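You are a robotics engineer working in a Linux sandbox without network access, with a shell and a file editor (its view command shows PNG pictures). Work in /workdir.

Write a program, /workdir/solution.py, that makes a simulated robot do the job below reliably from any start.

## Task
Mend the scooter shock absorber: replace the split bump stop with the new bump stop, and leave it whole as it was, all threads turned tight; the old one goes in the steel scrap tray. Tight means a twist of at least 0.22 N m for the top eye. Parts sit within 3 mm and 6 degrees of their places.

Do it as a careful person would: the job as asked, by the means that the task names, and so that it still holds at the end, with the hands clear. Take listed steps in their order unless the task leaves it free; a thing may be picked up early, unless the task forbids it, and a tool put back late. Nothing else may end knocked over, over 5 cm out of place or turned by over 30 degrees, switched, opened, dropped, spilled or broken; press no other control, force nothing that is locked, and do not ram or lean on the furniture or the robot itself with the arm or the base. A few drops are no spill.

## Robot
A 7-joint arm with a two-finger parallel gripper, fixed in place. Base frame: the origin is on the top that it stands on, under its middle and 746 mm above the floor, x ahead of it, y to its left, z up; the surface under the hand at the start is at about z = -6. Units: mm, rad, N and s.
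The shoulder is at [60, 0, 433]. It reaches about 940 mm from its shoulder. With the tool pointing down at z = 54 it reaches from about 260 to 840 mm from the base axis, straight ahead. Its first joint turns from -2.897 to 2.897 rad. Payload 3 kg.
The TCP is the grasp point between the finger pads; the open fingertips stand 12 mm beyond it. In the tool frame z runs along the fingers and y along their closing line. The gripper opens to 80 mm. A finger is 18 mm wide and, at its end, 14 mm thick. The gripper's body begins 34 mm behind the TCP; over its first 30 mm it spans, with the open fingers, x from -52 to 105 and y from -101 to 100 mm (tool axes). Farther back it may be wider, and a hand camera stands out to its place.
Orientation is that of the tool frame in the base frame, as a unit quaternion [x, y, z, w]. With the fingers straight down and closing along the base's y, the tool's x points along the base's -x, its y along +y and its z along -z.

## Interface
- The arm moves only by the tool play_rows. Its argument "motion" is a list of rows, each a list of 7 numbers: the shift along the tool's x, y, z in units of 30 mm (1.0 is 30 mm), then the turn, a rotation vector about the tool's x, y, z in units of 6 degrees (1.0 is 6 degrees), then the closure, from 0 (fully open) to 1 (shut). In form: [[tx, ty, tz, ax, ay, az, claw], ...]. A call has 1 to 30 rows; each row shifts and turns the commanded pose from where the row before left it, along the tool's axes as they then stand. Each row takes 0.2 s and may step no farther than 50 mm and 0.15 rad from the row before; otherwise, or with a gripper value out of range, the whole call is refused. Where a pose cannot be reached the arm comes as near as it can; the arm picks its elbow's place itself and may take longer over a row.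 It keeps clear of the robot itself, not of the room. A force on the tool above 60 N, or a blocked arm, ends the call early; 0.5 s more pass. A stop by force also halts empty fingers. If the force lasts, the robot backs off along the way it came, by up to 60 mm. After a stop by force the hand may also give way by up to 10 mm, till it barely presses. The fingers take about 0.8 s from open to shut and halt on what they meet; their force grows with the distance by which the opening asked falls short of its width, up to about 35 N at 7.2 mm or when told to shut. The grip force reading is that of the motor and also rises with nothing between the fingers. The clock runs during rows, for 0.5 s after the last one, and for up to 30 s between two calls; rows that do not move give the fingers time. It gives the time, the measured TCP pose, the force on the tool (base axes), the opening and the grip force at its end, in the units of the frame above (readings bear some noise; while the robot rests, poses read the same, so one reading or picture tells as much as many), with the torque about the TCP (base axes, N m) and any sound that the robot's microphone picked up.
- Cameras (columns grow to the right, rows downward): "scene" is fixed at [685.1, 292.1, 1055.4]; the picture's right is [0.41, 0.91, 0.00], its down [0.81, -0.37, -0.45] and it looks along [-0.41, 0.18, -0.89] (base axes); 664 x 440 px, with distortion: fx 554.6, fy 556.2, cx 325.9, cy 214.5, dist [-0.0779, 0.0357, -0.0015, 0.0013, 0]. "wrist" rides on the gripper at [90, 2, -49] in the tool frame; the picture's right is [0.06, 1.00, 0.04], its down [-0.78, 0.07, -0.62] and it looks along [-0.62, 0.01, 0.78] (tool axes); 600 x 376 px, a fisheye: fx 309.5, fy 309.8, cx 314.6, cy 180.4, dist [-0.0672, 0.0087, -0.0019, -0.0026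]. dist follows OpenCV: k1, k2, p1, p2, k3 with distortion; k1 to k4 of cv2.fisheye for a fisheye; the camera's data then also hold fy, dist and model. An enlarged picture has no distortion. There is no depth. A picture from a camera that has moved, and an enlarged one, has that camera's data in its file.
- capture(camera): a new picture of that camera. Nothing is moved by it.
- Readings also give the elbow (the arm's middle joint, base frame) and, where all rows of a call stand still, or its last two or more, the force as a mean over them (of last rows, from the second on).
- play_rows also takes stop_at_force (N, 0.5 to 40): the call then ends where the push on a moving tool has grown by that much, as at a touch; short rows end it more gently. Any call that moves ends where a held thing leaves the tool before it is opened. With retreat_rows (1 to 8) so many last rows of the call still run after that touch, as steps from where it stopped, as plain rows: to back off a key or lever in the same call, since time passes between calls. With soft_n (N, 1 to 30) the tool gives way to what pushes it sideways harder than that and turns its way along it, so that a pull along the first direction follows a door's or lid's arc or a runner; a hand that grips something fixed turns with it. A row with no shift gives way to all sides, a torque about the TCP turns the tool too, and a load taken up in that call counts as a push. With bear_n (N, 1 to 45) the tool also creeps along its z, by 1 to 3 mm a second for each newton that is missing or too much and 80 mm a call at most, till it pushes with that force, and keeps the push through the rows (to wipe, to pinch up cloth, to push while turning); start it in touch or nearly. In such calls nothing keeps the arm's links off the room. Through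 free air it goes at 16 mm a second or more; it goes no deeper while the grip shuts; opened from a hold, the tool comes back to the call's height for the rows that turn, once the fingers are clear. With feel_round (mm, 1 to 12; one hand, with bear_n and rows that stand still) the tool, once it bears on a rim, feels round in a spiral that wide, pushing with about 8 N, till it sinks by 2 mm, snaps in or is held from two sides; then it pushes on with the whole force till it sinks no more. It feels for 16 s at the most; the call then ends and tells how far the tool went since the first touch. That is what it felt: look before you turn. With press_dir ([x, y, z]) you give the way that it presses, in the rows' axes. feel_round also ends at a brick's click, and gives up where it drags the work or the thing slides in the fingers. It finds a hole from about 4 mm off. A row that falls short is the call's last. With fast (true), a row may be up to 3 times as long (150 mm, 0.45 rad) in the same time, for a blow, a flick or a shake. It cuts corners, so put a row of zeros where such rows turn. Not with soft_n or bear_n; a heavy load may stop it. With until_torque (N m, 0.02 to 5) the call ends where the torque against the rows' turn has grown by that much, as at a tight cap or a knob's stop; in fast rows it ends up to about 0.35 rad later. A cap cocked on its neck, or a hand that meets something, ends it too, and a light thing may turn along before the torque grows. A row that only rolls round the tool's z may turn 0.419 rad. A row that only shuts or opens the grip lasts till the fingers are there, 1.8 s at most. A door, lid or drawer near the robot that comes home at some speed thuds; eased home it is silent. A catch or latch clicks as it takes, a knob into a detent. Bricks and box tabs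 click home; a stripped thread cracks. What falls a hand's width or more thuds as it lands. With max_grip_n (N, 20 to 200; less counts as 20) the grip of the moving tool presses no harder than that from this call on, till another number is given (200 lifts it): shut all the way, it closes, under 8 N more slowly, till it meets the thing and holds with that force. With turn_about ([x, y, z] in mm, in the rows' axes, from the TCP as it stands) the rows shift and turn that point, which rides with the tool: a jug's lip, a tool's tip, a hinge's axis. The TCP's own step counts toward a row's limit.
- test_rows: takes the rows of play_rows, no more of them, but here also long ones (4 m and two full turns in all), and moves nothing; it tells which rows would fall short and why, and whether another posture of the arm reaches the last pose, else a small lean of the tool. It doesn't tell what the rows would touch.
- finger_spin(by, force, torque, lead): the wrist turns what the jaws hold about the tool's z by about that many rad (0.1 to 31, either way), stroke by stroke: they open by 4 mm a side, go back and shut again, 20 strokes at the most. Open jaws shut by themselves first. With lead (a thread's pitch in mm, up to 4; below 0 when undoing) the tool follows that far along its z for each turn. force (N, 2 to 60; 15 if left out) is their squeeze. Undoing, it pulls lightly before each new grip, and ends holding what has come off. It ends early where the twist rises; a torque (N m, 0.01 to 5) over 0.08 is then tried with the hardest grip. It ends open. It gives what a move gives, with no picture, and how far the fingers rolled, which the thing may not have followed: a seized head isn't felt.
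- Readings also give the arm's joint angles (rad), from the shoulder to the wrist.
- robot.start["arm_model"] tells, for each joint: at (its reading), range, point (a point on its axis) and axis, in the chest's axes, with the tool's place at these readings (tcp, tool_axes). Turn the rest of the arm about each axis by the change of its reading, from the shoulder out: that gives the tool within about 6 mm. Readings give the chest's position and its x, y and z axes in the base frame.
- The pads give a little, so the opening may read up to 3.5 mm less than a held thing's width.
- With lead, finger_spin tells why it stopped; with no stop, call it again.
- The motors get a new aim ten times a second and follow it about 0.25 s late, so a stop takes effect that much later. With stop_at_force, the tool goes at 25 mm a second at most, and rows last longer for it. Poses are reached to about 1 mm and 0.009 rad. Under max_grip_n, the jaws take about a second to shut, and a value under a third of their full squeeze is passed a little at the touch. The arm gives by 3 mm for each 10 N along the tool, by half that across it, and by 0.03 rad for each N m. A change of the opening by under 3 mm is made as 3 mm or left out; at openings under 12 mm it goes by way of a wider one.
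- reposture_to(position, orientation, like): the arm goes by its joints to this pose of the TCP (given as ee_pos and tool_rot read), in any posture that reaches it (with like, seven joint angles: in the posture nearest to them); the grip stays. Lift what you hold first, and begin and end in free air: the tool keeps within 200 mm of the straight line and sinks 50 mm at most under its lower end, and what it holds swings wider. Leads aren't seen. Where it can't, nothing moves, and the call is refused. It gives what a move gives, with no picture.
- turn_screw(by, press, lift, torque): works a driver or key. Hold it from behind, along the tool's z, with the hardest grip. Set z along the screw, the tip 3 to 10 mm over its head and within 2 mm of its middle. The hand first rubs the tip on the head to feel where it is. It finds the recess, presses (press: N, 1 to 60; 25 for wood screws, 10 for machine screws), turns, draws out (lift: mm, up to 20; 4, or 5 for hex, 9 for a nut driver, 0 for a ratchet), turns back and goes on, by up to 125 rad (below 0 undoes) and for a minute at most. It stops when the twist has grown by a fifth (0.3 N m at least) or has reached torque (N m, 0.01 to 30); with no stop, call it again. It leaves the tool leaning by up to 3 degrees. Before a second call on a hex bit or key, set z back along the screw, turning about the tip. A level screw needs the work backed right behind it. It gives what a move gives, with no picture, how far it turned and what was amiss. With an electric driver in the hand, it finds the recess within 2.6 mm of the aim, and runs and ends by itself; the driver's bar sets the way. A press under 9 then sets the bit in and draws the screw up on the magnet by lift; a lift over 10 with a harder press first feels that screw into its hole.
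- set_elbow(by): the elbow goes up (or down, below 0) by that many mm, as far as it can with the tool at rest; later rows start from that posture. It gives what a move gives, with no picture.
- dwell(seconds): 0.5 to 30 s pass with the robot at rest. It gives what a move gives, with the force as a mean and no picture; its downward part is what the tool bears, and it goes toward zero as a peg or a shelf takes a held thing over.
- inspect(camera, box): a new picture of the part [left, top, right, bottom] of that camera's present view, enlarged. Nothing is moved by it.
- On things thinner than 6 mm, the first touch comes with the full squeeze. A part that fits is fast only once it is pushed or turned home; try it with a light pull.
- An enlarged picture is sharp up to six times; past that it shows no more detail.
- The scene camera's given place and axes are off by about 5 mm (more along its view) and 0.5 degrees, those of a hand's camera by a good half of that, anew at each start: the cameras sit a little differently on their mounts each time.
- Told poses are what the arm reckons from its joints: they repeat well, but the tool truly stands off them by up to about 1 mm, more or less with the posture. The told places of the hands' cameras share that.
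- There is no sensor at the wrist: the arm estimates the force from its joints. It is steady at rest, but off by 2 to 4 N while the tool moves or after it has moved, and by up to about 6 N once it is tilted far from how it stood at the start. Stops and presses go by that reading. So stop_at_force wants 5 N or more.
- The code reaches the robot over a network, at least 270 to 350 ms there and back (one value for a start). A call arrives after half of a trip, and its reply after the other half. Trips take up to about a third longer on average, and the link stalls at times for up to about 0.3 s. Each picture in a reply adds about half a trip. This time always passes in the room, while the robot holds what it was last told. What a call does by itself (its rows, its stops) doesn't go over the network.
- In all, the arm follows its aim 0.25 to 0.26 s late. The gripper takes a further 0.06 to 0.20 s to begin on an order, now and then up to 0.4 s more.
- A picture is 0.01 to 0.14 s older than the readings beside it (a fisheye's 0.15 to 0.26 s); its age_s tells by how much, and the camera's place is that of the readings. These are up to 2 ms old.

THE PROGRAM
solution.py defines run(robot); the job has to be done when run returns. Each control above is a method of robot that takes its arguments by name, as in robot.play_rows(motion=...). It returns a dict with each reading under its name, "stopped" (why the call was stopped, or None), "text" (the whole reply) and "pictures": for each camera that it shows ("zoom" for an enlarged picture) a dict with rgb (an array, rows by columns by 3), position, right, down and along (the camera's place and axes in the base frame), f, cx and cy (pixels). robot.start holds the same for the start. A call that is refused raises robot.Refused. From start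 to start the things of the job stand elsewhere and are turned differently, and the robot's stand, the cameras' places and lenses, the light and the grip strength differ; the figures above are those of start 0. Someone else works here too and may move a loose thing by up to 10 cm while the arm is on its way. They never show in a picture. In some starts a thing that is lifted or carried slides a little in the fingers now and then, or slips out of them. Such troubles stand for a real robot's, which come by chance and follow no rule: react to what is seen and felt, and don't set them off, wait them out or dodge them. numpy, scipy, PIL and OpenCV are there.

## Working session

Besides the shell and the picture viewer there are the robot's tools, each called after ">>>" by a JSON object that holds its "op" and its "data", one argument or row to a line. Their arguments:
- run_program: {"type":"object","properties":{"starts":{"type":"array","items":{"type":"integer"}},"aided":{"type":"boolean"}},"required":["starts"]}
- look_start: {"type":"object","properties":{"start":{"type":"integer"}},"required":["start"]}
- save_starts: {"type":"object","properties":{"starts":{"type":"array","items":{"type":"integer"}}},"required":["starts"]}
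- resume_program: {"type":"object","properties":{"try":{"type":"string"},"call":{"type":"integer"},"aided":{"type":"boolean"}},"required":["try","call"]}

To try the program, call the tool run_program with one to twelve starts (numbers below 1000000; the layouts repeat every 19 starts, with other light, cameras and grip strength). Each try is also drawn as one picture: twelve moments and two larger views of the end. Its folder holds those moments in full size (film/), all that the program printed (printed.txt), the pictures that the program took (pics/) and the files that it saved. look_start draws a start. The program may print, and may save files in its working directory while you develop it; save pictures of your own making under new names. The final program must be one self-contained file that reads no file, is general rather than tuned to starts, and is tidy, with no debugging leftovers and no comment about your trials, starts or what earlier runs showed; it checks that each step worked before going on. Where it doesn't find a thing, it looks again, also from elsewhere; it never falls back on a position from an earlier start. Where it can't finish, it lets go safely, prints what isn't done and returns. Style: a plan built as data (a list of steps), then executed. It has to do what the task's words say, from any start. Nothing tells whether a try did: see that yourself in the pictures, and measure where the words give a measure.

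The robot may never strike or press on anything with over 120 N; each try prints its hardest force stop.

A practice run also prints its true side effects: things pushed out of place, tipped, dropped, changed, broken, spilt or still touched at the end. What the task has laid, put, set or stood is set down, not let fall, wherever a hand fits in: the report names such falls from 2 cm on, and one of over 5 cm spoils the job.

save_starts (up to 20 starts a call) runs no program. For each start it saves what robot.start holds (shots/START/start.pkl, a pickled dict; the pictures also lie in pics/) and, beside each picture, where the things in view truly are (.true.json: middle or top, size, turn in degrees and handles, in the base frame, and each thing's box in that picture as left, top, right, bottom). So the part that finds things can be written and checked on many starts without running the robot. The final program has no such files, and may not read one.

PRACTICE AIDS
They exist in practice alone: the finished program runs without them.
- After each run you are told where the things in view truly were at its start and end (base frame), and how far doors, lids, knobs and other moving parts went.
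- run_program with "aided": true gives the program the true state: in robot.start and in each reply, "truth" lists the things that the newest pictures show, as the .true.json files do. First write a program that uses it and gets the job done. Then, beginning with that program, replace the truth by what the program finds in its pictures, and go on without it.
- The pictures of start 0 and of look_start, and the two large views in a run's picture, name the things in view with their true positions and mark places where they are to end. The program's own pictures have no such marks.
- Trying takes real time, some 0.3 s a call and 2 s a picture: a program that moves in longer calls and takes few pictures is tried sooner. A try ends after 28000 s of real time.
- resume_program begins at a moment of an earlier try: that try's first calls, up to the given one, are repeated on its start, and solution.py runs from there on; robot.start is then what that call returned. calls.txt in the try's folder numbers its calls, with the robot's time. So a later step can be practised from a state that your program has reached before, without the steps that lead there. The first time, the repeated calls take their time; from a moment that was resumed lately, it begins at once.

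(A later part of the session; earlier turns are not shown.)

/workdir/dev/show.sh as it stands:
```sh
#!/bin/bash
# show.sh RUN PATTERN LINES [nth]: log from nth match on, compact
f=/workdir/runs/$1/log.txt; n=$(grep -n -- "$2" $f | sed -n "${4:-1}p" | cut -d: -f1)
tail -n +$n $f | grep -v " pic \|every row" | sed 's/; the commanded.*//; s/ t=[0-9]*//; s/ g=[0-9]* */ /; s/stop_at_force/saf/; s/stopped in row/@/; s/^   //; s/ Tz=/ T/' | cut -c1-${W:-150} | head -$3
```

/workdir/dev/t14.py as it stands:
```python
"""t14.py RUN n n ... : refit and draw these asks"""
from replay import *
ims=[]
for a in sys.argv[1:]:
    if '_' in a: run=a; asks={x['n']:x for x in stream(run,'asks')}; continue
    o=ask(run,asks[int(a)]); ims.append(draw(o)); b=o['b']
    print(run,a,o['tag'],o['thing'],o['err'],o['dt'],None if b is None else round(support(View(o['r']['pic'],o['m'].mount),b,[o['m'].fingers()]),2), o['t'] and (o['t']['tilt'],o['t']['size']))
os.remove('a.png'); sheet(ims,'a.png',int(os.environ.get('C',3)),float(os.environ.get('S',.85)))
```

>>> {"op": "run_program", "data": {
  "starts": [1,2,3,4,5,7,9,12,14,15,16,17],
  "aided": true
}}

```text
start 1: the program ran to its end; ended at 1429 s after 3456 calls; force stops 0; side effects: sh old on the floor; sh old was dropped, not set down; sh eye was dropped, not set down; picture: runs/015_start1/film.png
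truly, at the start (base frame, mm): spring seat middle [259.0, 435.0, 66.0], turned 40.0 degrees; new bump stop middle [359.0, 384.0, 8.0], turned 151.0 degrees; dust sleeve middle [259.0, 435.0, 107.0], turned 40.0 degrees; coil spring middle [259.0, 435.0, 111.0], turned 40.0 degrees; top plate middle [259.0, 435.0, 157.0], turned 40.0 degrees; top eye middle [259.0, 435.0, 188.0], turned 79.0 degrees; scrap top [382.0, 715.0, 2.0], turned 38.0 degrees
truly, at the end (base frame, mm): spring seat middle [259.0, 435.0, 66.0], turned 40.0 degrees; new bump stop middle [359.0, 384.0, 8.0], turned 151.0 degrees; steel stop ring middle [366.0, 539.0, 4.0], turned -39.0 degrees; dust sleeve middle [520.0, 483.0, 15.0], turned 78.0 degrees; coil spring middle [370.0, 455.0, 22.0], turned 102.0 degrees; top plate middle [305.0, 271.0, 5.0], turned 19.0 degrees; top eye middle [358.0, 495.0, 23.0], turned -91.0 degrees; scrap top [382.0, 715.0, 2.0], turned 38.0 degrees; leaflet middle [34.0, 516.0, 127.0], turned 53.0 degrees
unscrew the top eye: (dev drop)
take off the coil spring: the part slipped out of the fingers
take off the dust sleeve: (dev drop)
take off the stop ring: (dev drop)
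put the split bump stop in the scrap tray: (dev drop)
put the split bump stop in the scrap tray: the hand has no room or no reach there
put the split bump stop in the scrap tray: the hand has no room or no reach there
put the split bump stop in the scrap tray: the hand has no room or no reach there
put the split bump stop in the scrap tray: the hand has no room or no reach there
put the split bump stop in the scrap tray: the hand has no room or no reach there
Not done: put the split bump stop in the scrap tray; fit the new bump stop; fit the stop ring; fit the dust sleeve; fit the coil spring; fit the top plate; screw the top eye on tight; take the hand clear

start 2: the program ran to its end; ended at 1236 s after 646 calls; force stops 0; side effects: none; picture: runs/015_start2/film.png
truly, at the start (base frame, mm): spring seat middle [175.0, 371.0, 56.0], turned 41.0 degrees; new bump stop middle [276.0, 514.0, 1.0], turned 111.0 degrees; dust sleeve middle [175.0, 371.0, 94.0], turned 41.0 degrees; coil spring middle [175.0, 371.0, 97.0], turned 41.0 degrees; top plate middle [175.0, 371.0, 140.0], turned 41.0 degrees; top eye middle [175.0, 371.0, 169.0], turned -79.0 degrees; scrap top [320.0, 384.0, -3.0], turned 63.0 degrees
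truly, at the end (base frame, mm): spring seat middle [175.0, 371.0, 56.0], turned 41.0 degrees; dust sleeve middle [176.0, 370.0, 94.0], turned 78.0 degrees; coil spring middle [176.0, 370.0, 97.0], turned 70.0 degrees; top plate middle [176.0, 371.0, 140.0], turned 6.0 degrees; top eye middle [175.0, 371.0, 168.0], turned 42.0 degrees; split bump stop middle [332.0, 394.0, 5.0], turned 23.0 degrees; scrap top [325.0, 382.0, -3.0], turned 60.0 degrees; leaflet middle [29.0, 490.0, 122.0], turned 42.0 degrees; steel scrap tray middle [325.0, 382.0, 5.0], turned 60.0 degrees
take off the stop ring: (dev drop)
fit the new bump stop: (dev drop)
screw the top eye on tight: (dev drop)
The shock absorber is mended.

start 3: the program ran to its end; ended at 1341 s after 731 calls; force stops 0; side effects: sh eye was dropped, not set down; picture: runs/015_start3/film.png
truly, at the start (base frame, mm): spring seat middle [175.0, 408.0, 55.0], turned 48.0 degrees; new bump stop middle [317.0, 335.0, -1.0], turned 29.0 degrees; dust sleeve middle [175.0, 408.0, 94.0], turned 48.0 degrees; coil spring middle [175.0, 408.0, 98.0], turned 48.0 degrees; top plate middle [175.0, 408.0, 142.0], turned 48.0 degrees; top eye middle [175.0, 408.0, 171.0], turned 48.0 degrees; scrap top [358.0, 527.0, -6.0], turned -50.0 degrees
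truly, at the end (base frame, mm): spring seat middle [175.0, 408.0, 55.0], turned 48.0 degrees; dust sleeve middle [176.0, 409.0, 94.0], turned 45.0 degrees; coil spring middle [176.0, 408.0, 98.0], turned 41.0 degrees; top plate middle [176.0, 409.0, 142.0], turned 44.0 degrees; top eye middle [175.0, 408.0, 171.0], turned -132.0 degrees; split bump stop middle [370.0, 535.0, 3.0], turned 24.0 degrees; scrap top [359.0, 527.0, -6.0], turned -50.0 degrees; leaflet middle [-2.0, 637.0, 123.0], turned 53.0 degrees; steel scrap tray middle [359.0, 527.0, 3.0], turned -50.0 degrees
unscrew the top eye: (dev drop)
screw the top eye on tight: (dev drop)
screw the top eye on tight: (dev drop)
screw the top eye on tight: (dev drop)
screw the top eye on tight: the top eye does not stay where it is
The shock absorber is mended.

start 4: the program ran to its end; ended at 1052 s after 671 calls; force stops 0; side effects: sh sleeve on the floor; picture: runs/015_start4/film.png
truly, at the start (base frame, mm): spring seat middle [283.0, 281.0, 59.0], turned 40.0 degrees; new bump stop middle [335.0, 391.0, 1.0], turned -155.0 degrees; coil spring middle [283.0, 281.0, 103.0], turned 40.0 degrees; top plate middle [283.0, 281.0, 148.0], turned 40.0 degrees; top eye middle [283.0, 281.0, 177.0], turned 40.0 degrees; scrap top [508.0, 321.0, -4.0], turned 104.0 degrees; leaflet middle [89.0, 494.0, 128.0], turned 26.0 degrees
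truly, at the end (base frame, mm): spring seat middle [283.0, 281.0, 59.0], turned 40.0 degrees; new bump stop middle [283.0, 280.0, 109.0], turned 87.0 degrees; steel stop ring middle [283.0, 280.0, 123.0], turned -110.0 degrees; coil spring middle [330.0, 220.0, 14.0], turned 80.0 degrees; top plate middle [371.0, 163.0, -2.0], turned 18.0 degrees; top eye middle [338.0, -18.0, 7.0], turned 98.0 degrees; split bump stop middle [517.0, 326.0, 5.0], turned 16.0 degrees; scrap top [508.0, 321.0, -4.0], turned 104.0 degrees; leaflet middle [89.0, 494.0, 128.0], turned 26.0 degrees
unscrew the top eye: the part slipped out of the fingers
take off the coil spring: (dev drop)
take off the stop ring: the part slipped out of the fingers
fit the new bump stop: (dev drop)
fit the stop ring: the steel stop ring does not stay where it is
fit the dust sleeve: (dev drop)
fit the dust sleeve: the dust sleeve was not found
fit the dust sleeve: the dust sleeve was not found
fit the dust sleeve: the dust sleeve was not found
fit the dust sleeve: the dust sleeve was not found
fit the dust sleeve: the dust sleeve was not found
Not done: fit the dust sleeve; fit the coil spring; fit the top plate; screw the top eye on tight; take the hand clear

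start 5: the program ran to its end; ended at 550 s after 320 calls; force stops 0; side effects: sh old is still touched; sh scrap is still touched; sh cup was dropped, not set down; picture: runs/015_start5/film.png
truly, at the start (base frame, mm): spring seat middle [303.0, 276.0, 55.0], turned 39.0 degrees; new bump stop middle [434.0, 443.0, -1.0], turned -39.0 degrees; coil spring middle [303.0, 276.0, 97.0], turned 39.0 degrees; top plate middle [303.0, 276.0, 140.0], turned 39.0 degrees; top eye middle [303.0, 276.0, 169.0], turned 39.0 degrees; scrap top [532.0, 336.0, -6.0], turned 9.0 degrees
truly, at the end (base frame, mm): new bump stop middle [434.0, 443.0, -1.0], turned -39.0 degrees; dust sleeve middle [398.0, 112.0, 24.0], turned -24.0 degrees; coil spring middle [344.0, 27.0, 12.0], turned -30.0 degrees; top plate middle [347.0, 191.0, -4.0], turned 21.0 degrees; top eye middle [370.0, 275.0, 13.0], turned 85.0 degrees; split bump stop middle [482.0, 124.0, 18.0], turned -55.0 degrees; scrap top [460.0, 173.0, 5.0], turned -45.0 degrees; steel scrap tray middle [460.0, 173.0, 13.0], turned -45.0 degrees
take off the top plate: (dev drop)
take off the coil spring: (dev drop)
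put the split bump stop in the scrap tray: (dev drop)
put the split bump stop in the scrap tray: (dev drop)
put the split bump stop in the scrap tray: the scrap tray was not found
  step(mechanic, *parts)
    ~~~~^^^^^^^^^^^^^^^^^^
  File "solution.py", line 1421, in call
    try: fn(m, *a)
         ~~^^^^^^^
  File "solution.py", line 1243, in scrap
    place = self.approach(TRAY, into_tray)
  File "solution.py", line 969, in approach
    if self.check_table(thing, plan().rot):
                               ~~~~^^
  File "solution.py", line 1237, in into_tray
    tray = bench.things[TRAY]
           ~~~~~~~~~~~~^^^^^^
KeyError: Thing(name='scrap tray', colour=((0, 360), (0, 10)), solids=[<<run_path>.Solid object at 0x7f603bb1a2b0>], height=23.0, width=0.0, waist=0.0, seat=0.0, squeeze=30.0, reversible=True, other_rests=(), soft=False, slack=2.5, least_support=0.62)

start 7: the program ran to its end; ended at 635 s after 343 calls; force stops 0; side effects: sh eye was dropped, not set down; picture: runs/015_start7/film.png
truly, at the start (base frame, mm): spring seat middle [196.0, 340.0, 56.0], turned 43.0 degrees; new bump stop middle [445.0, 502.0, 4.0], turned -142.0 degrees; coil spring middle [196.0, 340.0, 97.0], turned 43.0 degrees; top plate middle [196.0, 340.0, 139.0], turned 43.0 degrees; top eye middle [196.0, 340.0, 167.0], turned 27.0 degrees; scrap top [294.0, 271.0, -1.0], turned 54.0 degrees; leaflet middle [119.0, 591.0, 123.0], turned 41.0 degrees; steel scrap tray middle [294.0, 271.0, 7.0], turned 54.0 degrees
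truly, at the end (base frame, mm): spring seat middle [196.0, 341.0, 56.0], turned 42.0 degrees; new bump stop middle [445.0, 502.0, 4.0], turned -142.0 degrees; steel stop ring middle [428.0, 272.0, 0.0], turned -29.0 degrees; dust sleeve middle [326.0, 279.0, 14.0], turned -163.0 degrees; coil spring middle [285.0, 254.0, 19.0], turned -151.0 degrees; top plate middle [389.0, 357.0, 0.0], turned 20.0 degrees; top eye middle [308.0, 406.0, 9.0], turned -113.0 degrees; split bump stop middle [364.0, 160.0, 4.0], turned -81.0 degrees; scrap top [304.0, 269.0, -1.0], turned 52.0 degrees; steel scrap tray middle [304.0, 269.0, 7.0], turned 52.0 degrees
unscrew the top eye: (dev drop)
take off the coil spring: (dev drop)
take off the coil spring: (dev drop)
take off the dust sleeve: (dev drop)
put the split bump stop in the scrap tray: the hand has no room or no reach there
put the split bump stop in the scrap tray: the hand has no room or no reach there
put the split bump stop in the scrap tray: the hand has no room or no reach there
put the split bump stop in the scrap tray: the hand has no room or no reach there
put the split bump stop in the scrap tray: the hand has no room or no reach there
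put the split bump stop in the scrap tray: the hand has no room or no reach there
Not done: put the split bump stop in the scrap tray; fit the new bump stop; fit the stop ring; fit the dust sleeve; fit the coil spring; fit the top plate; screw the top eye on tight; take the hand clear

start 9: the program ran to its end; ended at 1362 s after 741 calls; force stops 0; side effects: none; picture: runs/015_start9/film.png
truly, at the start (base frame, mm): spring seat middle [105.0, 429.0, 61.0], turned 50.0 degrees; new bump stop middle [100.0, 572.0, 4.0], turned -43.0 degrees; coil spring middle [105.0, 429.0, 104.0], turned 50.0 degrees; top plate middle [105.0, 429.0, 148.0], turned 50.0 degrees; top eye middle [105.0, 429.0, 177.0], turned 50.0 degrees; scrap top [328.0, 579.0, -1.0], turned -154.0 degrees; leaflet middle [-61.0, 594.0, 139.0], turned 49.0 degrees
truly, at the end (base frame, mm): spring seat middle [105.0, 429.0, 61.0], turned 50.0 degrees; coil spring middle [105.0, 430.0, 104.0], turned 22.0 degrees; top plate middle [105.0, 429.0, 148.0], turned 17.0 degrees; top eye middle [105.0, 429.0, 177.0], turned 50.0 degrees; split bump stop middle [334.0, 585.0, 8.0], turned 25.0 degrees; scrap top [328.0, 580.0, -1.0], turned -154.0 degrees; leaflet middle [-61.0, 594.0, 139.0], turned 49.0 degrees; steel scrap tray middle [328.0, 580.0, 7.0], turned -154.0 degrees
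fit the stop ring: (dev drop)
fit the dust sleeve: (dev drop)
fit the dust sleeve: the part slipped out of the fingers
The shock absorber is mended.

start 12: the program ran to its end; ended at 753 s after 487 calls; force stops 0; side effects: sh sleeve on the floor; picture: runs/015_start12/film.png
truly, at the start (base frame, mm): spring seat middle [299.0, 352.0, 54.0], turned 41.0 degrees; new bump stop middle [434.0, 483.0, 1.0], turned -74.0 degrees; dust sleeve middle [299.0, 352.0, 92.0], turned 41.0 degrees; coil spring middle [299.0, 352.0, 95.0], turned 41.0 degrees; top plate middle [299.0, 352.0, 137.0], turned 41.0 degrees; top eye middle [299.0, 352.0, 165.0], turned 41.0 degrees; scrap top [473.0, 409.0, -4.0], turned 41.0 degrees
truly, at the end (base frame, mm): spring seat middle [299.0, 352.0, 54.0], turned 41.0 degrees; new bump stop middle [299.0, 352.0, 101.0], turned -150.0 degrees; steel stop ring middle [300.0, 352.0, 115.0], turned 10.0 degrees; coil spring middle [370.0, 137.0, 28.0], turned 15.0 degrees; top plate middle [455.0, 276.0, -2.0], turned 31.0 degrees; top eye middle [349.0, 190.0, 3.0], turned 117.0 degrees; split bump stop middle [480.0, 410.0, 4.0], turned 15.0 degrees; scrap top [473.0, 409.0, -4.0], turned 41.0 degrees; leaflet middle [46.0, 467.0, 115.0], turned 51.0 degrees
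fit the new bump stop: (dev drop)
fit the dust sleeve: (dev drop)
fit the dust sleeve: the dust sleeve was not found
fit the dust sleeve: the dust sleeve was not found
fit the dust sleeve: the dust sleeve was not found
fit the dust sleeve: the dust sleeve was not found
fit the dust sleeve: the dust sleeve was not found
Not done: fit the dust sleeve; fit the coil spring; fit the top plate; screw the top eye on tight; take the hand clear

start 14: the program ran to its end; ended at 1405 s after 715 calls; force stops 0; side effects: sh ring was dropped, not set down; picture: runs/015_start14/film.png
truly, at the start (base frame, mm): spring seat middle [240.0, 497.0, 61.0], turned 49.0 degrees; new bump stop middle [482.0, 552.0, 1.0], turned -89.0 degrees; dust sleeve middle [240.0, 497.0, 103.0], turned 49.0 degrees; coil spring middle [240.0, 497.0, 107.0], turned 49.0 degrees; top plate middle [240.0, 497.0, 154.0], turned 49.0 degrees; top eye middle [240.0, 497.0, 185.0], turned 49.0 degrees; scrap top [366.0, 648.0, -5.0], turned -180.0 degrees; fork oil bottle cap middle [-368.0, 355.0, 154.0], turned 8.0 degrees; fork oil bottle middle [-368.0, 355.0, 76.0], turned 8.0 degrees
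truly, at the end (base frame, mm): spring seat middle [240.0, 498.0, 61.0], turned 49.0 degrees; dust sleeve middle [239.0, 497.0, 103.0], turned -99.0 degrees; coil spring middle [238.0, 497.0, 107.0], turned 115.0 degrees; top plate middle [240.0, 497.0, 154.0], turned 13.0 degrees; top eye middle [240.0, 497.0, 185.0], turned -128.0 degrees; split bump stop middle [371.0, 658.0, 5.0], turned 49.0 degrees; scrap top [366.0, 648.0, -5.0], turned -180.0 degrees; leaflet middle [130.0, 704.0, 123.0], turned 47.0 degrees; steel scrap tray middle [366.0, 648.0, 3.0], turned -180.0 degrees
take off the coil spring: the part slipped out of the fingers
take off the coil spring: (dev drop)
take off the dust sleeve: (dev drop)
take off the stop ring: (dev drop)
fit the stop ring: (dev drop)
The shock absorber is mended.

start 15: the program ran to its end; ended at 1393 s after 2889 calls; force stops 0; side effects: sh cup was dropped, not set down; picture: runs/015_start15/film.png
truly, at the start (base frame, mm): spring seat middle [156.0, 461.0, 65.0], turned 46.0 degrees; new bump stop middle [161.0, 577.0, 6.0], turned -152.0 degrees; coil spring middle [156.0, 461.0, 110.0], turned 46.0 degrees; top plate middle [156.0, 461.0, 156.0], turned 46.0 degrees; top eye middle [156.0, 461.0, 186.0], turned 46.0 degrees; scrap top [384.0, 424.0, 0.0], turned -178.0 degrees; steel scrap tray middle [384.0, 424.0, 8.0], turned -178.0 degrees
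truly, at the end (base frame, mm): spring seat middle [156.0, 461.0, 65.0], turned 46.0 degrees; new bump stop middle [302.0, 911.0, 6.0], turned -137.0 degrees; steel stop ring middle [366.0, 571.0, 1.0], turned 57.0 degrees; dust sleeve middle [290.0, 622.0, 32.0], turned 43.0 degrees; coil spring middle [300.0, 323.0, 36.0], turned 28.0 degrees; top plate middle [217.0, 385.0, 2.0], turned 31.0 degrees; top eye middle [285.0, 529.0, 21.0], turned -105.0 degrees; split bump stop middle [381.0, 440.0, 10.0], turned 67.0 degrees; scrap top [385.0, 425.0, 0.0], turned -178.0 degrees; leaflet middle [10.0, 685.0, 125.0], turned 67.0 degrees
take off the top plate: (dev drop)
fit the new bump stop: (dev drop)
fit the new bump stop: the hand has no room or no reach there
fit the new bump stop: the hand has no room or no reach there
fit the new bump stop: the hand has no room or no reach there
fit the new bump stop: the hand has no room or no reach there
fit the new bump stop: the hand has no room or no reach there
Not done: fit the new bump stop; fit the stop ring; fit the dust sleeve; fit the coil spring; fit the top plate; screw the top eye on tight; take the hand clear

start 16: the program ran to its end; ended at 1045 s after 711 calls; force stops 0; side effects: sh ring was dropped, not set down; picture: runs/015_start16/film.png
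truly, at the start (base frame, mm): spring seat middle [394.0, 87.0, 62.0], turned -2.0 degrees; new bump stop middle [454.0, 8.0, 4.0], turned -28.0 degrees; dust sleeve middle [394.0, 87.0, 102.0], turned -2.0 degrees; coil spring middle [394.0, 87.0, 106.0], turned -2.0 degrees; top plate middle [394.0, 87.0, 151.0], turned -2.0 degrees; top eye middle [394.0, 87.0, 183.0], turned 25.0 degrees; scrap top [545.0, -40.0, -2.0], turned -133.0 degrees
truly, at the end (base frame, mm): spring seat middle [394.0, 87.0, 62.0], turned -2.0 degrees; new bump stop middle [394.0, 87.0, 112.0], turned 1.0 degrees; steel stop ring middle [394.0, -87.0, 11.0], turned -29.0 degrees; dust sleeve middle [474.0, -146.0, 30.0], turned -30.0 degrees; coil spring middle [633.0, 66.0, 34.0], turned -17.0 degrees; top plate middle [392.0, -102.0, 0.0], turned -32.0 degrees; top eye middle [545.0, 94.0, 18.0], turned -150.0 degrees; split bump stop middle [553.0, -42.0, 7.0], turned -18.0 degrees; scrap top [545.0, -40.0, -2.0], turned -133.0 degrees; leaflet middle [325.0, 386.0, 135.0], turned -6.0 degrees
take off the stop ring: (dev drop)
fit the stop ring: the steel stop ring was not found
fit the stop ring: the steel stop ring was not found
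fit the stop ring: the steel stop ring was not found
fit the stop ring: the steel stop ring was not found
fit the stop ring: the steel stop ring does not stay where it is
fit the stop ring: the steel stop ring was not found
Not done: fit the stop ring; fit the dust sleeve; fit the coil spring; fit the top plate; screw the top eye on tight; take the hand clear

start 17: the program ran to its end; ended at 1781 s after 847 calls; force stops 2, the hardest at 77 N; side effects: none; picture: runs/015_start17/film.png
truly, at the start (base frame, mm): spring seat middle [361.0, 333.0, 66.0], turned 40.0 degrees; new bump stop middle [543.0, 405.0, 7.0], turned 171.0 degrees; coil spring middle [361.0, 333.0, 110.0], turned 40.0 degrees; top plate middle [361.0, 333.0, 156.0], turned 40.0 degrees; top eye middle [361.0, 333.0, 186.0], turned -108.0 degrees; scrap top [604.0, 475.0, 2.0], turned 151.0 degrees; leaflet middle [230.0, 492.0, 125.0], turned 59.0 degrees
truly, at the end (base frame, mm): spring seat middle [361.0, 333.0, 66.0], turned 40.0 degrees; new bump stop middle [474.0, 428.0, 7.0], turned -70.0 degrees; steel stop ring middle [381.0, 202.0, 3.0], turned -88.0 degrees; dust sleeve middle [348.0, 187.0, 33.0], turned 52.0 degrees; coil spring middle [400.0, 112.0, 21.0], turned -1.0 degrees; top plate middle [496.0, 280.0, 4.0], turned 23.0 degrees; top eye middle [396.0, 10.0, 10.0], turned -145.0 degrees; split bump stop middle [601.0, 478.0, 11.0], turned -108.0 degrees; scrap top [605.0, 475.0, 2.0], turned 151.0 degrees; steel scrap tray middle [605.0, 475.0, 10.0], turned 151.0 degrees; leaflet middle [230.0, 492.0, 125.0], turned 59.0 degrees
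unscrew the top eye: (dev drop)
unscrew the top eye: the part slipped out of the fingers
unscrew the top eye: the part slipped out of the fingers
unscrew the top eye: the part slipped out of the fingers
take off the coil spring: (dev drop)
take off the stop ring: (dev drop)
put the split bump stop in the scrap tray: (dev drop)
put the split bump stop in the scrap tray: the scrap tray does not stay where it is
fit the new bump stop: the new bump stop does not go onto the rod
fit the new bump stop: the new bump stop does not sit in its place
fit the new bump stop: the new bump stop does not sit in its place
fit the new bump stop: the new bump stop does not go onto the rod
fit the new bump stop: the new bump stop does not go onto the rod
fit the new bump stop: the new bump stop does not go onto the rod
Not done: fit the new bump stop; fit the stop ring; fit the dust sleeve; fit the coil spring; fit the top plate; screw the top eye on tight; take the hand clear
```

```bash
cd /workdir
for d in runs/01[345]_*; do grep -n "FAILED in .* slipped out" $d/log.txt | cut -d: -f1 | while read n; do echo "== $(basename $d) $(sed -n ${n}p $d/log.txt | cut -c6-25)"; head -$((n-1)) $d/log.txt | grep "^[0-9]* \[" | tail -2 | sed 's/ F=.*w=/ w=/; s/ y=.* w=/ w=/' | cut -c1-130; tail -n +$n $d/log.txt | awk '/STEP /{c++} c==1' | grep "TABLE\|ROD" | grep -v "NONE\|tray\|new bump" | tail -1 | sed 's/err.*true//' | cut -c1-100; done; done; grep -h PROBE runs/015_start{5,9}/log.txt
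```

```text
== 013_start18 FAILED in park the p
146 [25] stop_at_force=25 t=273 p=[293.1,447.2,261.0] w=32.2 g=18 
148 [27] t=279 p=[468.9,374.5,97.7] w=18.6 g=0 stopped in row 27: the held thing left the tool; the commanded pose is now the meas
   # TABLE dust sleeve  [513,328,13] yaw 41 tilt 90
== 014_start13 FAILED in park the p
79 [30] t=149 p=[448.5,386.6,211.8] w=18.9 g=36 
80 [8] t=151 p=[448.4,387.0,54.8] w=0.0 g=28 stopped in row 7: the held thing left the tool; the commanded pose is now the measure
   # TABLE top eye  [408,366,7] yaw 56 tilt 86
== 014_start14 FAILED in park the p
153 [25] stop_at_force=25 t=300 p=[238.7,497.8,259.0] w=33.3 g=17 
155 [27] t=304 p=[93.6,421.8,276.0] w=12.9 g=0 heard: thud | stopped in row 13: the held thing left the tool; the commanded pose i
   # TABLE dust sleeve  [169,471,13] yaw -50 tilt 82
== 014_start4 FAILED in park the p
88 [5] stop_at_force=25 t=157 p=[283.3,280.5,211.3] w=20.5 g=46 
90 [30] t=162 p=[360.7,232.5,227.3] w=0.0 g=35 heard: thud | stopped in row 19: the held thing left the tool; the commanded pose i
   # TABLE top eye  [244,214,4] yaw -100 tilt 93
== 014_start4 FAILED in park the p
166 [13] stop_at_force=25 t=306 p=[282.9,280.2,193.5] w=23.9 g=28 
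168 [29] t=313 p=[446.2,448.8,45.6] w=0.0 g=7 heard: thud | stopped in row 27: the held thing left the tool; the commanded pose is
   # TABLE steel stop ring  [473,462,-3] yaw -162 tilt 180
== 014_start4 FAILED in put_on_rod
238 [4] stop_at_force=25 t=438 p=[472.9,462.0,23.6] w=23.2 g=26 
240 [27] t=440 p=[473.2,462.1,120.7] w=5.3 g=0 stopped in row 4: the held thing left the tool; the commanded pose is now the measu
   # ROD[-0.4,0.2,-0.2] steel stop ring  [283,281,123] yaw -132 tilt 0
== 015_start1 FAILED in park the p
121 [25] stop_at_force=25 t=210 p=[259.2,435.4,260.4] w=45.6 g=26 
123 [28] t=216 p=[452.8,473.4,103.7] w=35.7 g=0 heard: thud | stopped in row 27: the held thing left the tool; the commanded pose 
   # TABLE coil spring  [370,455,22] yaw 102 tilt 90
== 015_start14 FAILED in lift the p
140 [1] max_grip_n=30.0 t=260 p=[240.2,498.3,143.7] w=46.5 g=28 
141 [25] stop_at_force=25 t=263 p=[240.3,497.7,180.9] w=33.3 g=0 stopped in row 8: the held thing left the tool; the commanded pos
   # ROD[-0.2,0.1,0.3] coil spring  [240,498,107] yaw 51 tilt 0
== 015_start17 FAILED in unscrew th
110 [5] t=188 p=[360.3,332.9,198.3] w=24.5 g=65 
111 [8] t=190 p=[353.8,305.7,192.7] w=0.0 g=50 stopped in row 5: the held thing left the tool; the commanded pose is now the measu
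   # ROD[-0.3,0.5,6.0] top eye  [361,333,191] yaw -178 tilt 0
== 015_start17 FAILED in unscrew th
129 [5] t=222 p=[359.2,332.8,199.2] w=24.5 g=65 
130 [8] t=224 p=[349.5,314.3,199.6] w=0.0 g=49 stopped in row 5: the force on the tool passed its limit at 77 N (the readings are 
   # ROD[-0.2,0.5,5.6] top eye  [361,333,191] yaw 172 tilt 0
== 015_start17 FAILED in unscrew th
143 [5] t=245 p=[361.2,333.0,198.8] w=21.5 g=64 
144 [8] t=247 p=[362.0,335.4,202.1] w=0.0 g=49 stopped in row 5: the held thing left the tool; the commanded pose is now the measu
   # TABLE top eye  [396,10,10] yaw -145 tilt 93
== 015_start4 FAILED in park the p
97 [30] t=168 p=[406.6,204.9,227.1] w=20.5 g=46 
98 [10] t=169 p=[407.0,205.3,149.3] w=0.0 g=35 heard: thud | stopped in row 5: the held thing left the tool; the commanded pose is
   # TABLE top eye  [338,-18,7] yaw 98 tilt 86
== 015_start4 FAILED in park the p
183 [13] stop_at_force=25 t=323 p=[283.1,281.0,194.9] w=23.9 g=27 
185 [29] t=329 p=[394.4,73.6,146.9] w=5.7 g=0 heard: thud | stopped in row 23: the held thing left the tool; the commanded pose is
   # TABLE top eye  [338,-18,7] yaw 98 tilt 86
== 015_start9 FAILED in put_on_rod
295 [4] stop_at_force=25 t=531 p=[392.1,354.8,26.9] w=31.1 g=19 
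298 [30] t=533 p=[390.4,354.6,123.7] w=22.7 g=0 stopped in row 4: the held thing left the tool; the commanded pose is now the meas
   # ROD[0.7,-0.4,0.4] dust sleeve  [105,428,100] yaw -21 tilt 0
   # PROBE (150, 260, 20) -2.0 False -44
   # PROBE (100, 260, 20) -1.57 False -44
   # PROBE (100, 260, 20) 0.0 False -41
   # PROBE (60, 290, 20) -1.57 False -23
   # PROBE (220, 150, 20) 3.14 False -44
   # PROBE (220, 150, 20) -1.57 False -41
   # PROBE (240, 214, 10) -1.0 False -19
   # PROBE (150, 260, 20) -2.0 False -42
   # PROBE (100, 260, 20) -1.57 False -42
   # PROBE (100, 260, 20) 0.0 False -41
   # PROBE (60, 290, 20) -1.57 False -27
   # PROBE (220, 150, 20) 3.14 False -42
   # PROBE (220, 150, 20) -1.57 False -41
   # PROBE (240, 214, 10) -1.0 False -19
```

```bash
cd /workdir && W=175 dev/show.sh 015_start17 "DROP" 42 1;  echo ......; W=175 dev/show.sh 015_start17 "STEP fit the new" 60 1 | sed 's/press_dir=[^ ]* //' | grep -v "saf=10"; grep "passed its limit" runs/015_start17/log.txt | cut -c1-200
```

```text
# DROP at row 3 of 40
97 [5] p=[360.6,331.4,234.4] y=2.8 tl=0.4 F=[1.4,1.0,-0.8] T-0.01 w=34.8 
# FAILED in park (dev drop)
# STEPFAIL unscrew the top eye (dev drop)
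# > recover
98 [1] p=[360.6,331.4,234.3] y=2.8 tl=0.4 F=[1.4,1.1,-0.7] T0.0 w=44.8 
99 [3] p=[360.2,332.3,269.6] y=2.8 tl=0.3 F=[-0.5,1.1,-0.3] T-0.04 w=44.8 
# STEP unscrew the top eye call 99 free_run 20.764753317117265
100 [22] p=[361.0,333.0,240.9] y=-131.9 tl=0.4 F=[-0.9,1.3,0.2] T0.18 w=44.8 
# ROD[-0.2,0.2,5.4] top eye err [-0.6,-0.1,-1.1] yaw -179.5 tilt 0.5 (0.98, 0.88) true [361,333,191] yaw -179 tilt 0
# > take top eye
# CHOSE [360.5,332.9,198.4] twist -0.83 lean 0.0 open 46 room 132 
103 [14] p=[360.6,333.8,238.1] y=-179.3 tl=0.5 F=[-0.3,0.8,0.2] T0.11 w=44.8 
104 [7] saf=10 p=[360.7,334.4,212.5] y=-179.3 tl=0.5 F=[0.8,1.1,0.5] T0.31 w=44.8 
105 [3] saf=10 p=[359.9,332.7,207.8] y=-179.7 tl=0.3 F=[0.7,1.3,0.4] T0.16 w=44.8 
106 [3] saf=10 p=[360.5,333.0,202.6] y=-179.7 tl=0.3 F=[1.1,1.7,-0.5] T0.26 w=44.8 
107 [2] saf=10 p=[361.0,332.9,198.2] y=-179.3 tl=0.2 F=[-0.3,0.9,-0.6] T0.14 w=44.8 
108 [2] p=[360.8,332.9,198.1] y=-179.3 tl=0.1 F=[-0.3,0.9,-0.7] T0.16 w=21.8 
109 [1] max_grip_n=200.0 p=[360.9,333.1,198.1] y=-179.3 tl=0.1 F=[-0.2,1.8,-0.7] T0.18 w=20.8 
# > unscrew
110 [5] p=[360.3,332.9,198.3] y=-165.4 tl=0.4 F=[-2.0,2.5,0.1] T-1.78 w=24.5 
111 [8] p=[353.8,305.7,192.7] y=-69.2 tl=1.6 F=[-0.3,-1.2,0.5] T-0.02 w=0.0 @ 5: the held thing left the tool
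# FAILED in unscrew the part slipped out of the fingers
# STEPFAIL unscrew the top eye the part slipped out of the fingers
# > recover
112 [1] p=[354.0,305.4,192.5] y=-69.4 tl=2.1 F=[-0.6,-3.0,0.8] T-0.06 w=45.0 
113 [5] p=[354.1,307.2,269.7] y=-69.2 tl=2.1 F=[0.1,1.4,-1.0] T0.0 w=45.2 
# STEP unscrew the top eye call 113 free_run 20.764753317117265
114 [13] p=[360.9,333.1,239.9] y=-132.1 tl=0.6 F=[0.2,1.8,-0.4] T0.0 w=45.2 
# ROD[-0.3,0.5,6.0] top eye err [-0.6,0.1,-0.6] yaw -178.4 tilt 0.4 (0.97, 0.88) true [361,333,191] yaw -178 tilt 0
# > take top eye
# CHOSE [360.5,333.2,199.0] twist 2.33 lean 0.0 open 46 room 148 
117 [25] p=[361.0,333.8,237.9] y=1.5 tl=0.4 F=[0.7,0.5,0.2] T0.03 w=45.2 
118 [7] saf=10 p=[360.9,333.3,212.3] y=1.5 tl=0.4 F=[0.2,0.8,0.4] T0.3 w=45.2 
119 [2] saf=10 p=[360.5,333.1,207.6] y=1.4 tl=0.5 F=[0.8,0.9,1.3] T0.17 w=45.2 
120 [2] saf=10 p=[360.4,333.0,203.3] y=2.1 tl=0.2 F=[0.5,1.2,0.6] T0.28 w=45.2 
121 [2] saf=10 p=[360.2,333.1,199.5] y=2.1 tl=0.2 F=[0.7,0.7,-0.2] T0.32 w=45.2 
122 [2] p=[360.2,333.0,199.4] y=2.1 tl=0.2 F=[0.8,0.7,-0.2] T0.32 w=22.2 
123 [1] max_grip_n=200.0 p=[360.2,333.2,199.5] y=2.1 tl=0.1 F=[0.8,1.3,-0.1] T0.36 w=20.8 
# > unscrew
124 [1] p=[360.2,333.2,199.5] y=2.1 tl=0.1 F=[0.4,1.1,-0.1] T-0.08 w=20.8 
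125 [1] p=[360.2,333.2,199.5] y=2.6 tl=0.1 F=[0.9,0.4,-0.4] T0.35 w=47.8 
......
# STEP fit the new bump stop call 319 free_run 20.764753317117265
# > take new bump stop
# CHOSE [541.4,409.5,19.4] twist -0.0 lean 0.0 open 45 room 12 
321 [22] p=[540.9,408.7,61.0] y=-139.8 tl=0.1 F=[-0.6,1.8,1.1] T0.16 w=45.5 
# TABLE new bump stop err [-1.0,4.2,2.4] yaw 0.1 tilt 0.0 (0.92, 0.98) true [543,405,7] yaw 171 tilt 0
# CHOSE [542.0,409.2,22.4] twist 0.26 lean 0.0 open 45 room 27 
324 [7] p=[541.1,408.3,42.6] y=-124.9 tl=0.1 F=[1.0,1.4,0.1] T0.04 w=45.5 
329 [1] max_grip_n=20.0 p=[541.9,409.1,22.5] y=-124.7 tl=0.3 F=[0.8,1.2,0.5] T0.15 w=23.0 
# > lift
330 [4] saf=25 p=[542.6,409.2,37.5] y=-124.7 tl=0.3 F=[-0.1,0.6,0.5] T-0.11 w=22.8 
# > put_on_rod
# CHOSE [360.2,332.2,141.6] twist -0.0 lean 0.0 open 39 room 88 
332 [28] p=[360.3,332.2,221.0] y=-132.2 tl=0.3 F=[-0.8,1.9,0.7] T0.15 w=22.8 
# HAND[0.5,0.3,-0.5]0.1 new bump stop err [-1.2,2.1,0.5] yaw -7.4 tilt 0.1 (0.89, 0.99) true [361,330,208] yaw 163 tilt 0
334 [6] p=[360.6,332.1,218.4] y=-132.2 tl=0.3 F=[0.1,1.8,0.8] T0.18 w=22.8 
338 [21] saf=8 p=[360.4,333.3,195.2] y=-132.2 tl=0.2 F=[-0.8,3.5,1.1] T0.24 w=22.8 @ 4: touch
339 [3] bear_n=8 feel_round=3 p=[359.3,334.9,141.5] y=-132.5 tl=2.2 F=[0.9,1.4,0.5] T0.17 w=23.8 the
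340 [2] saf=8 p=[359.4,335.0,141.5] y=-132.7 tl=2.1 F=[0.8,1.3,0.5] T0.16 w=23.8 
# > let_go
341 [1] p=[359.4,335.0,141.4] y=-132.7 tl=2.1 F=[0.9,1.3,0.7] T0.16 w=39.8 
342 [4] p=[359.2,335.4,162.6] y=-132.5 tl=2.1 F=[-0.2,-0.3,0.0] T-0.01 w=39.8 
343 [7] p=[360.5,332.5,218.4] y=-132.1 tl=0.3 F=[0.9,0.7,0.3] T0.13 w=39.8 
# ROD[-1.6,1.9,3.9] new bump stop err [-3.2,1.4,2.9] yaw 44.0 tilt 1.5 (0.74, 0.99) true [362,333,116] yaw 159 tilt 0
# > take new bump stop
# CHOSE [358.9,334.5,126.1] twist -0.0 lean 0.7 open 46 room 87 
346 [13] p=[359.2,334.2,200.6] y=-131.8 tl=40.1 F=[1.1,0.2,1.8] T0.12 w=45.8 
351 [1] max_grip_n=20.0 p=[358.9,334.2,125.7] y=-131.7 tl=40.4 F=[0.1,-0.7,1.3] T0.2 w=24.0 
# > lift
352 [17] saf=25 p=[359.4,335.3,201.0] y=-131.7 tl=40.4 F=[0.3,-0.6,0.7] T-0.03 w=24.0 
# > put_on_rod
# CHOSE [360.1,332.1,119.8] twist 0.0 lean 0.68 open 40 room 84 
354 [6] p=[361.0,333.5,214.8] y=-132.3 tl=38.9 F=[0.3,0.0,0.4] T-0.02 w=24.0 
# HAND[-0.6,0.1,-1.4]2.0 new bump stop err [-1.2,1.5,3.7] yaw 43.5 tilt 2.0 (0.92, 0.94) true [363,333,205] yaw 158 tilt 1
356 [6] p=[360.0,333.0,212.0] y=-132.2 tl=40.8 F=[-0.1,0.3,0.4] T0.12 w=24.0 
360 [27] saf=8 p=[360.5,332.3,180.4] y=-131.8 tl=41.2 F=[0.8,-0.7,2.3] T0.12 w=24.0 @ 8: touch
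361 [3] bear_n=8 feel_round=3 p=[359.0,333.4,126.0] y=-131.2 tl=41.0 F=[-0.9,-0.2,1.5] T0.4 w=24.0 the 
362 [4] saf=8 p=[358.9,333.3,125.9] y=-131.3 tl=40.9 F=[-1.4,-0.5,1.0] T0.3 w=24.0 @ 2: touch
363 [3] bear_n=8 feel_round=3 p=[358.4,334.1,125.7] y=-131.4 tl=41.1 F=[-0.2,-0.7,3.1] T0.06 w=24.0 the
364 [4] saf=8 p=[358.4,334.2,125.7] y=-131.4 tl=41.1 F=[0.4,-0.7,1.8] T0.07 w=24.0 @ 3: touch
365 [3] bear_n=8 feel_round=3 p=[358.8,333.1,125.7] y=-131.5 tl=40.7 F=[1.3,-0.1,2.0] T0.14 w=24.0 the t
366 [9] p=[359.7,331.8,213.9] y=-131.9 tl=40.6 F=[0.5,-0.7,1.4] T0.0 w=24.0 
# HAND[0.2,-0.1,-0.1]-0.4 new bump stop err [-1.5,1.6,4.0] yaw 43.9 tilt 0.2 (0.91, 0.94) true [362,331,204] yaw 157 tilt 0
368 [6] p=[359.7,331.8,211.7] y=-131.9 tl=40.6 F=[0.6,-0.3,1.3] T0.14 w=24.0 
130 [8] t=224 p=[349.5,314.3,199.6] y=-97.9 tl=1.2 F=[1.1,1.7,0.7] Tz=-0.28 w=0.0 g=49 stopped in row 5: the force on the tool passed its limit at 77 N (the readings are from after the stop); the comm
339 [3] bear_n=8 feel_round=3 press_dir=[-0.003841828918787655,0.0032415997969413093,0.9999873661108514] t=594 p=[359.3,334.9,141.5] y=-132.5 tl=2.2 F=[0.9,1.4,0.5] Tz=0.17 w=23.8 g=18 the tool went s
```

```bash
cd /workdir && grep "SURVEY\|# TABLE\|# HAND\|# ROD\|STEPFAIL" runs/015_start17/log.txt | grep -v NONE | sed 's/ yaw.*(/ (/; s/^   # //' | cut -c1-120 | awk 'NR<=14 || /HAND|ROD|STEPFAIL/' | head -48
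```

```text
SURVEY tip [360.6,332.6,176.4] level -4.1 scale 1.0447 yaw 40.3 tilt [0.0044,0.004] mount [-0.832,-2.556,0.295,-0.004,0.
SURVEY err xy [-0.4,-0.4] level -2.1 plate -2.1 yaw 40.0 leaflet [-3.0,159.0,-0.0] 1.0
TABLE scrap tray err [-2.2,-0.8,-2.7] (0.94, 1.0) true [604,475,10] yaw 151 tilt 0
TABLE new bump stop err [-2.9,0.3,-1.9] (0.76, 0.93) true [543,405,7] yaw 171 tilt 0
ROD[-0.3,0.0,0.4] top eye err [-0.6,-0.4,-1.1] (0.94, 0.89) true [361,333,186] yaw -108 tilt 0
STEPFAIL unscrew the top eye (dev drop)
ROD[-0.2,0.2,5.4] top eye err [-0.6,-0.1,-1.1] (0.98, 0.88) true [361,333,191] yaw -179 tilt 0
STEPFAIL unscrew the top eye the part slipped out of the fingers
ROD[-0.3,0.5,6.0] top eye err [-0.6,0.1,-0.6] (0.97, 0.88) true [361,333,191] yaw -178 tilt 0
STEPFAIL unscrew the top eye the part slipped out of the fingers
ROD[-0.2,0.5,5.6] top eye err [-0.5,0.1,-1.0] (0.99, 0.85) true [361,333,191] yaw 172 tilt 0
STEPFAIL unscrew the top eye the part slipped out of the fingers
TABLE scrap tray err [-3.9,0.4,-2.6] (0.82, 1.0) true [604,475,10] yaw 151 tilt 0
TABLE new bump stop err [-2.6,0.5,-1.8] (0.77, 0.93) true [543,405,7] yaw 171 tilt 0
ROD[0.1,0.5,0.9] top plate err [-0.4,-0.1,-1.2] (0.95, 1.0) true [361,333,156] yaw 40 tilt 0
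HAND[-1.2,-0.1,0.2]1.9 top plate err [0.1,0.7,-2.4] (0.94, 1.0) true [496,279,32] yaw 22 tilt 0
ROD[-0.2,0.8,1.0] coil spring err [-0.9,-0.1,-0.8] (0.96, 0.88) true [361,333,110] yaw 40 tilt 0
STEPFAIL take off the coil spring (dev drop)
ROD[0.3,0.8,1.3] dust sleeve err [-0.4,0.0,-0.7] (0.97, 1.0) true [361,333,106] yaw 40 tilt 0
HAND[-0.2,-0.5,0.3]0.0 dust sleeve err [0.6,0.2,-0.8] (0.95, 1.0) true [348,187,62] yaw 52 tilt 0
ROD[-0.1,0.7,1.2] steel stop ring err [-0.7,0.0,-0.2] (0.98, 1.0) true [361,333,131] yaw 40 tilt 0
STEPFAIL take off the stop ring (dev drop)
ROD[-1.4,2.3,3.2] split bump stop err [-2.0,1.6,2.2] (0.87, 0.97) true [361,333,116] yaw 40 tilt 0
STEPFAIL put the split bump stop in the scrap tray (dev drop)
ROD[-1.1,2.2,2.9] split bump stop err [-1.7,2.5,1.9] (0.87, 0.95) true [361,332,116] yaw -25 tilt 0
STEPFAIL put the split bump stop in the scrap tray the scrap tray does not stay where it is
HAND[-1.0,0.5,1.0]-0.2 split bump stop err [-0.9,4.0,1.9] (0.9, 0.71) true [473,187,30] yaw -130 tilt 3
HAND[0.5,0.3,-0.5]0.1 new bump stop err [-1.2,2.1,0.5] (0.89, 0.99) true [361,330,208] yaw 163 tilt 0
ROD[-1.6,1.9,3.9] new bump stop err [-3.2,1.4,2.9] (0.74, 0.99) true [362,333,116] yaw 159 tilt 0
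HAND[-0.6,0.1,-1.4]2.0 new bump stop err [-1.2,1.5,3.7] (0.92, 0.94) true [363,333,205] yaw 158 tilt 1
HAND[0.2,-0.1,-0.1]-0.4 new bump stop err [-1.5,1.6,4.0] (0.91, 0.94) true [362,331,204] yaw 157 tilt 0
HAND[0.9,0.1,-0.2]-1.9 new bump stop err [-2.1,0.9,4.3] (0.86, 0.93) true [362,332,204] yaw 157 tilt 0
STEPFAIL fit the new bump stop the new bump stop does not go onto the rod
HAND[0.7,0.2,0.1]-1.8 new bump stop err [-1.9,1.4,5.6] (0.89, 0.94) true [473,426,29] yaw -177 tilt 0
HAND[1.1,0.1,-0.8]-0.2 new bump stop err [-1.9,1.1,1.1] (0.87, 0.99) true [361,330,207] yaw 155 tilt 0
ROD[-1.6,2.8,3.1] new bump stop err [-2.3,2.1,2.0] (0.79, 0.98) true [361,333,116] yaw 156 tilt 0
HAND[0.0,-0.1,0.5]0.3 new bump stop err [-1.8,2.1,1.8] (0.86, 0.95) true [362,330,206] yaw 143 tilt 0
ROD[-1.8,2.9,2.4] new bump stop err [-2.5,2.2,1.4] (0.79, 0.98) true [361,333,116] yaw 143 tilt 0
HAND[1.2,-0.1,-0.1]-0.5 new bump stop err [-1.2,0.9,2.4] (0.87, 0.95) true [361,329,204] yaw 148 tilt 0
ROD[-1.5,2.4,2.7] new bump stop err [-3.1,1.7,1.6] (0.79, 0.98) true [362,333,116] yaw 148 tilt 0
HAND[1.4,0.3,-0.4]-0.2 new bump stop err [-1.8,0.2,3.6] (0.78, 0.98) true [362,331,206] yaw 125 tilt 2
STEPFAIL fit the new bump stop the new bump stop does not sit in its place
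ROD[-1.3,2.5,2.6] new bump stop err [-1.9,2.8,1.5] (0.77, 0.98) true [361,332,116] yaw 122 tilt 0
HAND[2.0,-0.1,-0.1]-2.1 new bump stop err [-0.9,-0.5,2.9] (0.78, 0.95) true [362,332,206] yaw 116 tilt 1
ROD[-1.5,2.7,3.3] new bump stop err [-2.2,2.0,2.2] (0.78, 0.99) true [361,333,116] yaw 107 tilt 0
HAND[1.8,-0.0,0.6]-0.7 new bump stop err [-1.6,0.9,1.9] (0.83, 0.95) true [363,329,207] yaw 107 tilt 1
ROD[-1.9,2.9,2.6] new bump stop err [-2.6,2.2,1.5] (0.79, 0.97) true [361,333,116] yaw 105 tilt 0
HAND[5.3,0.1,-0.6]-2.6 new bump stop err [-1.1,-1.2,4.0] (0.8, 0.95) true [363,329,208] yaw 108 tilt 1
```

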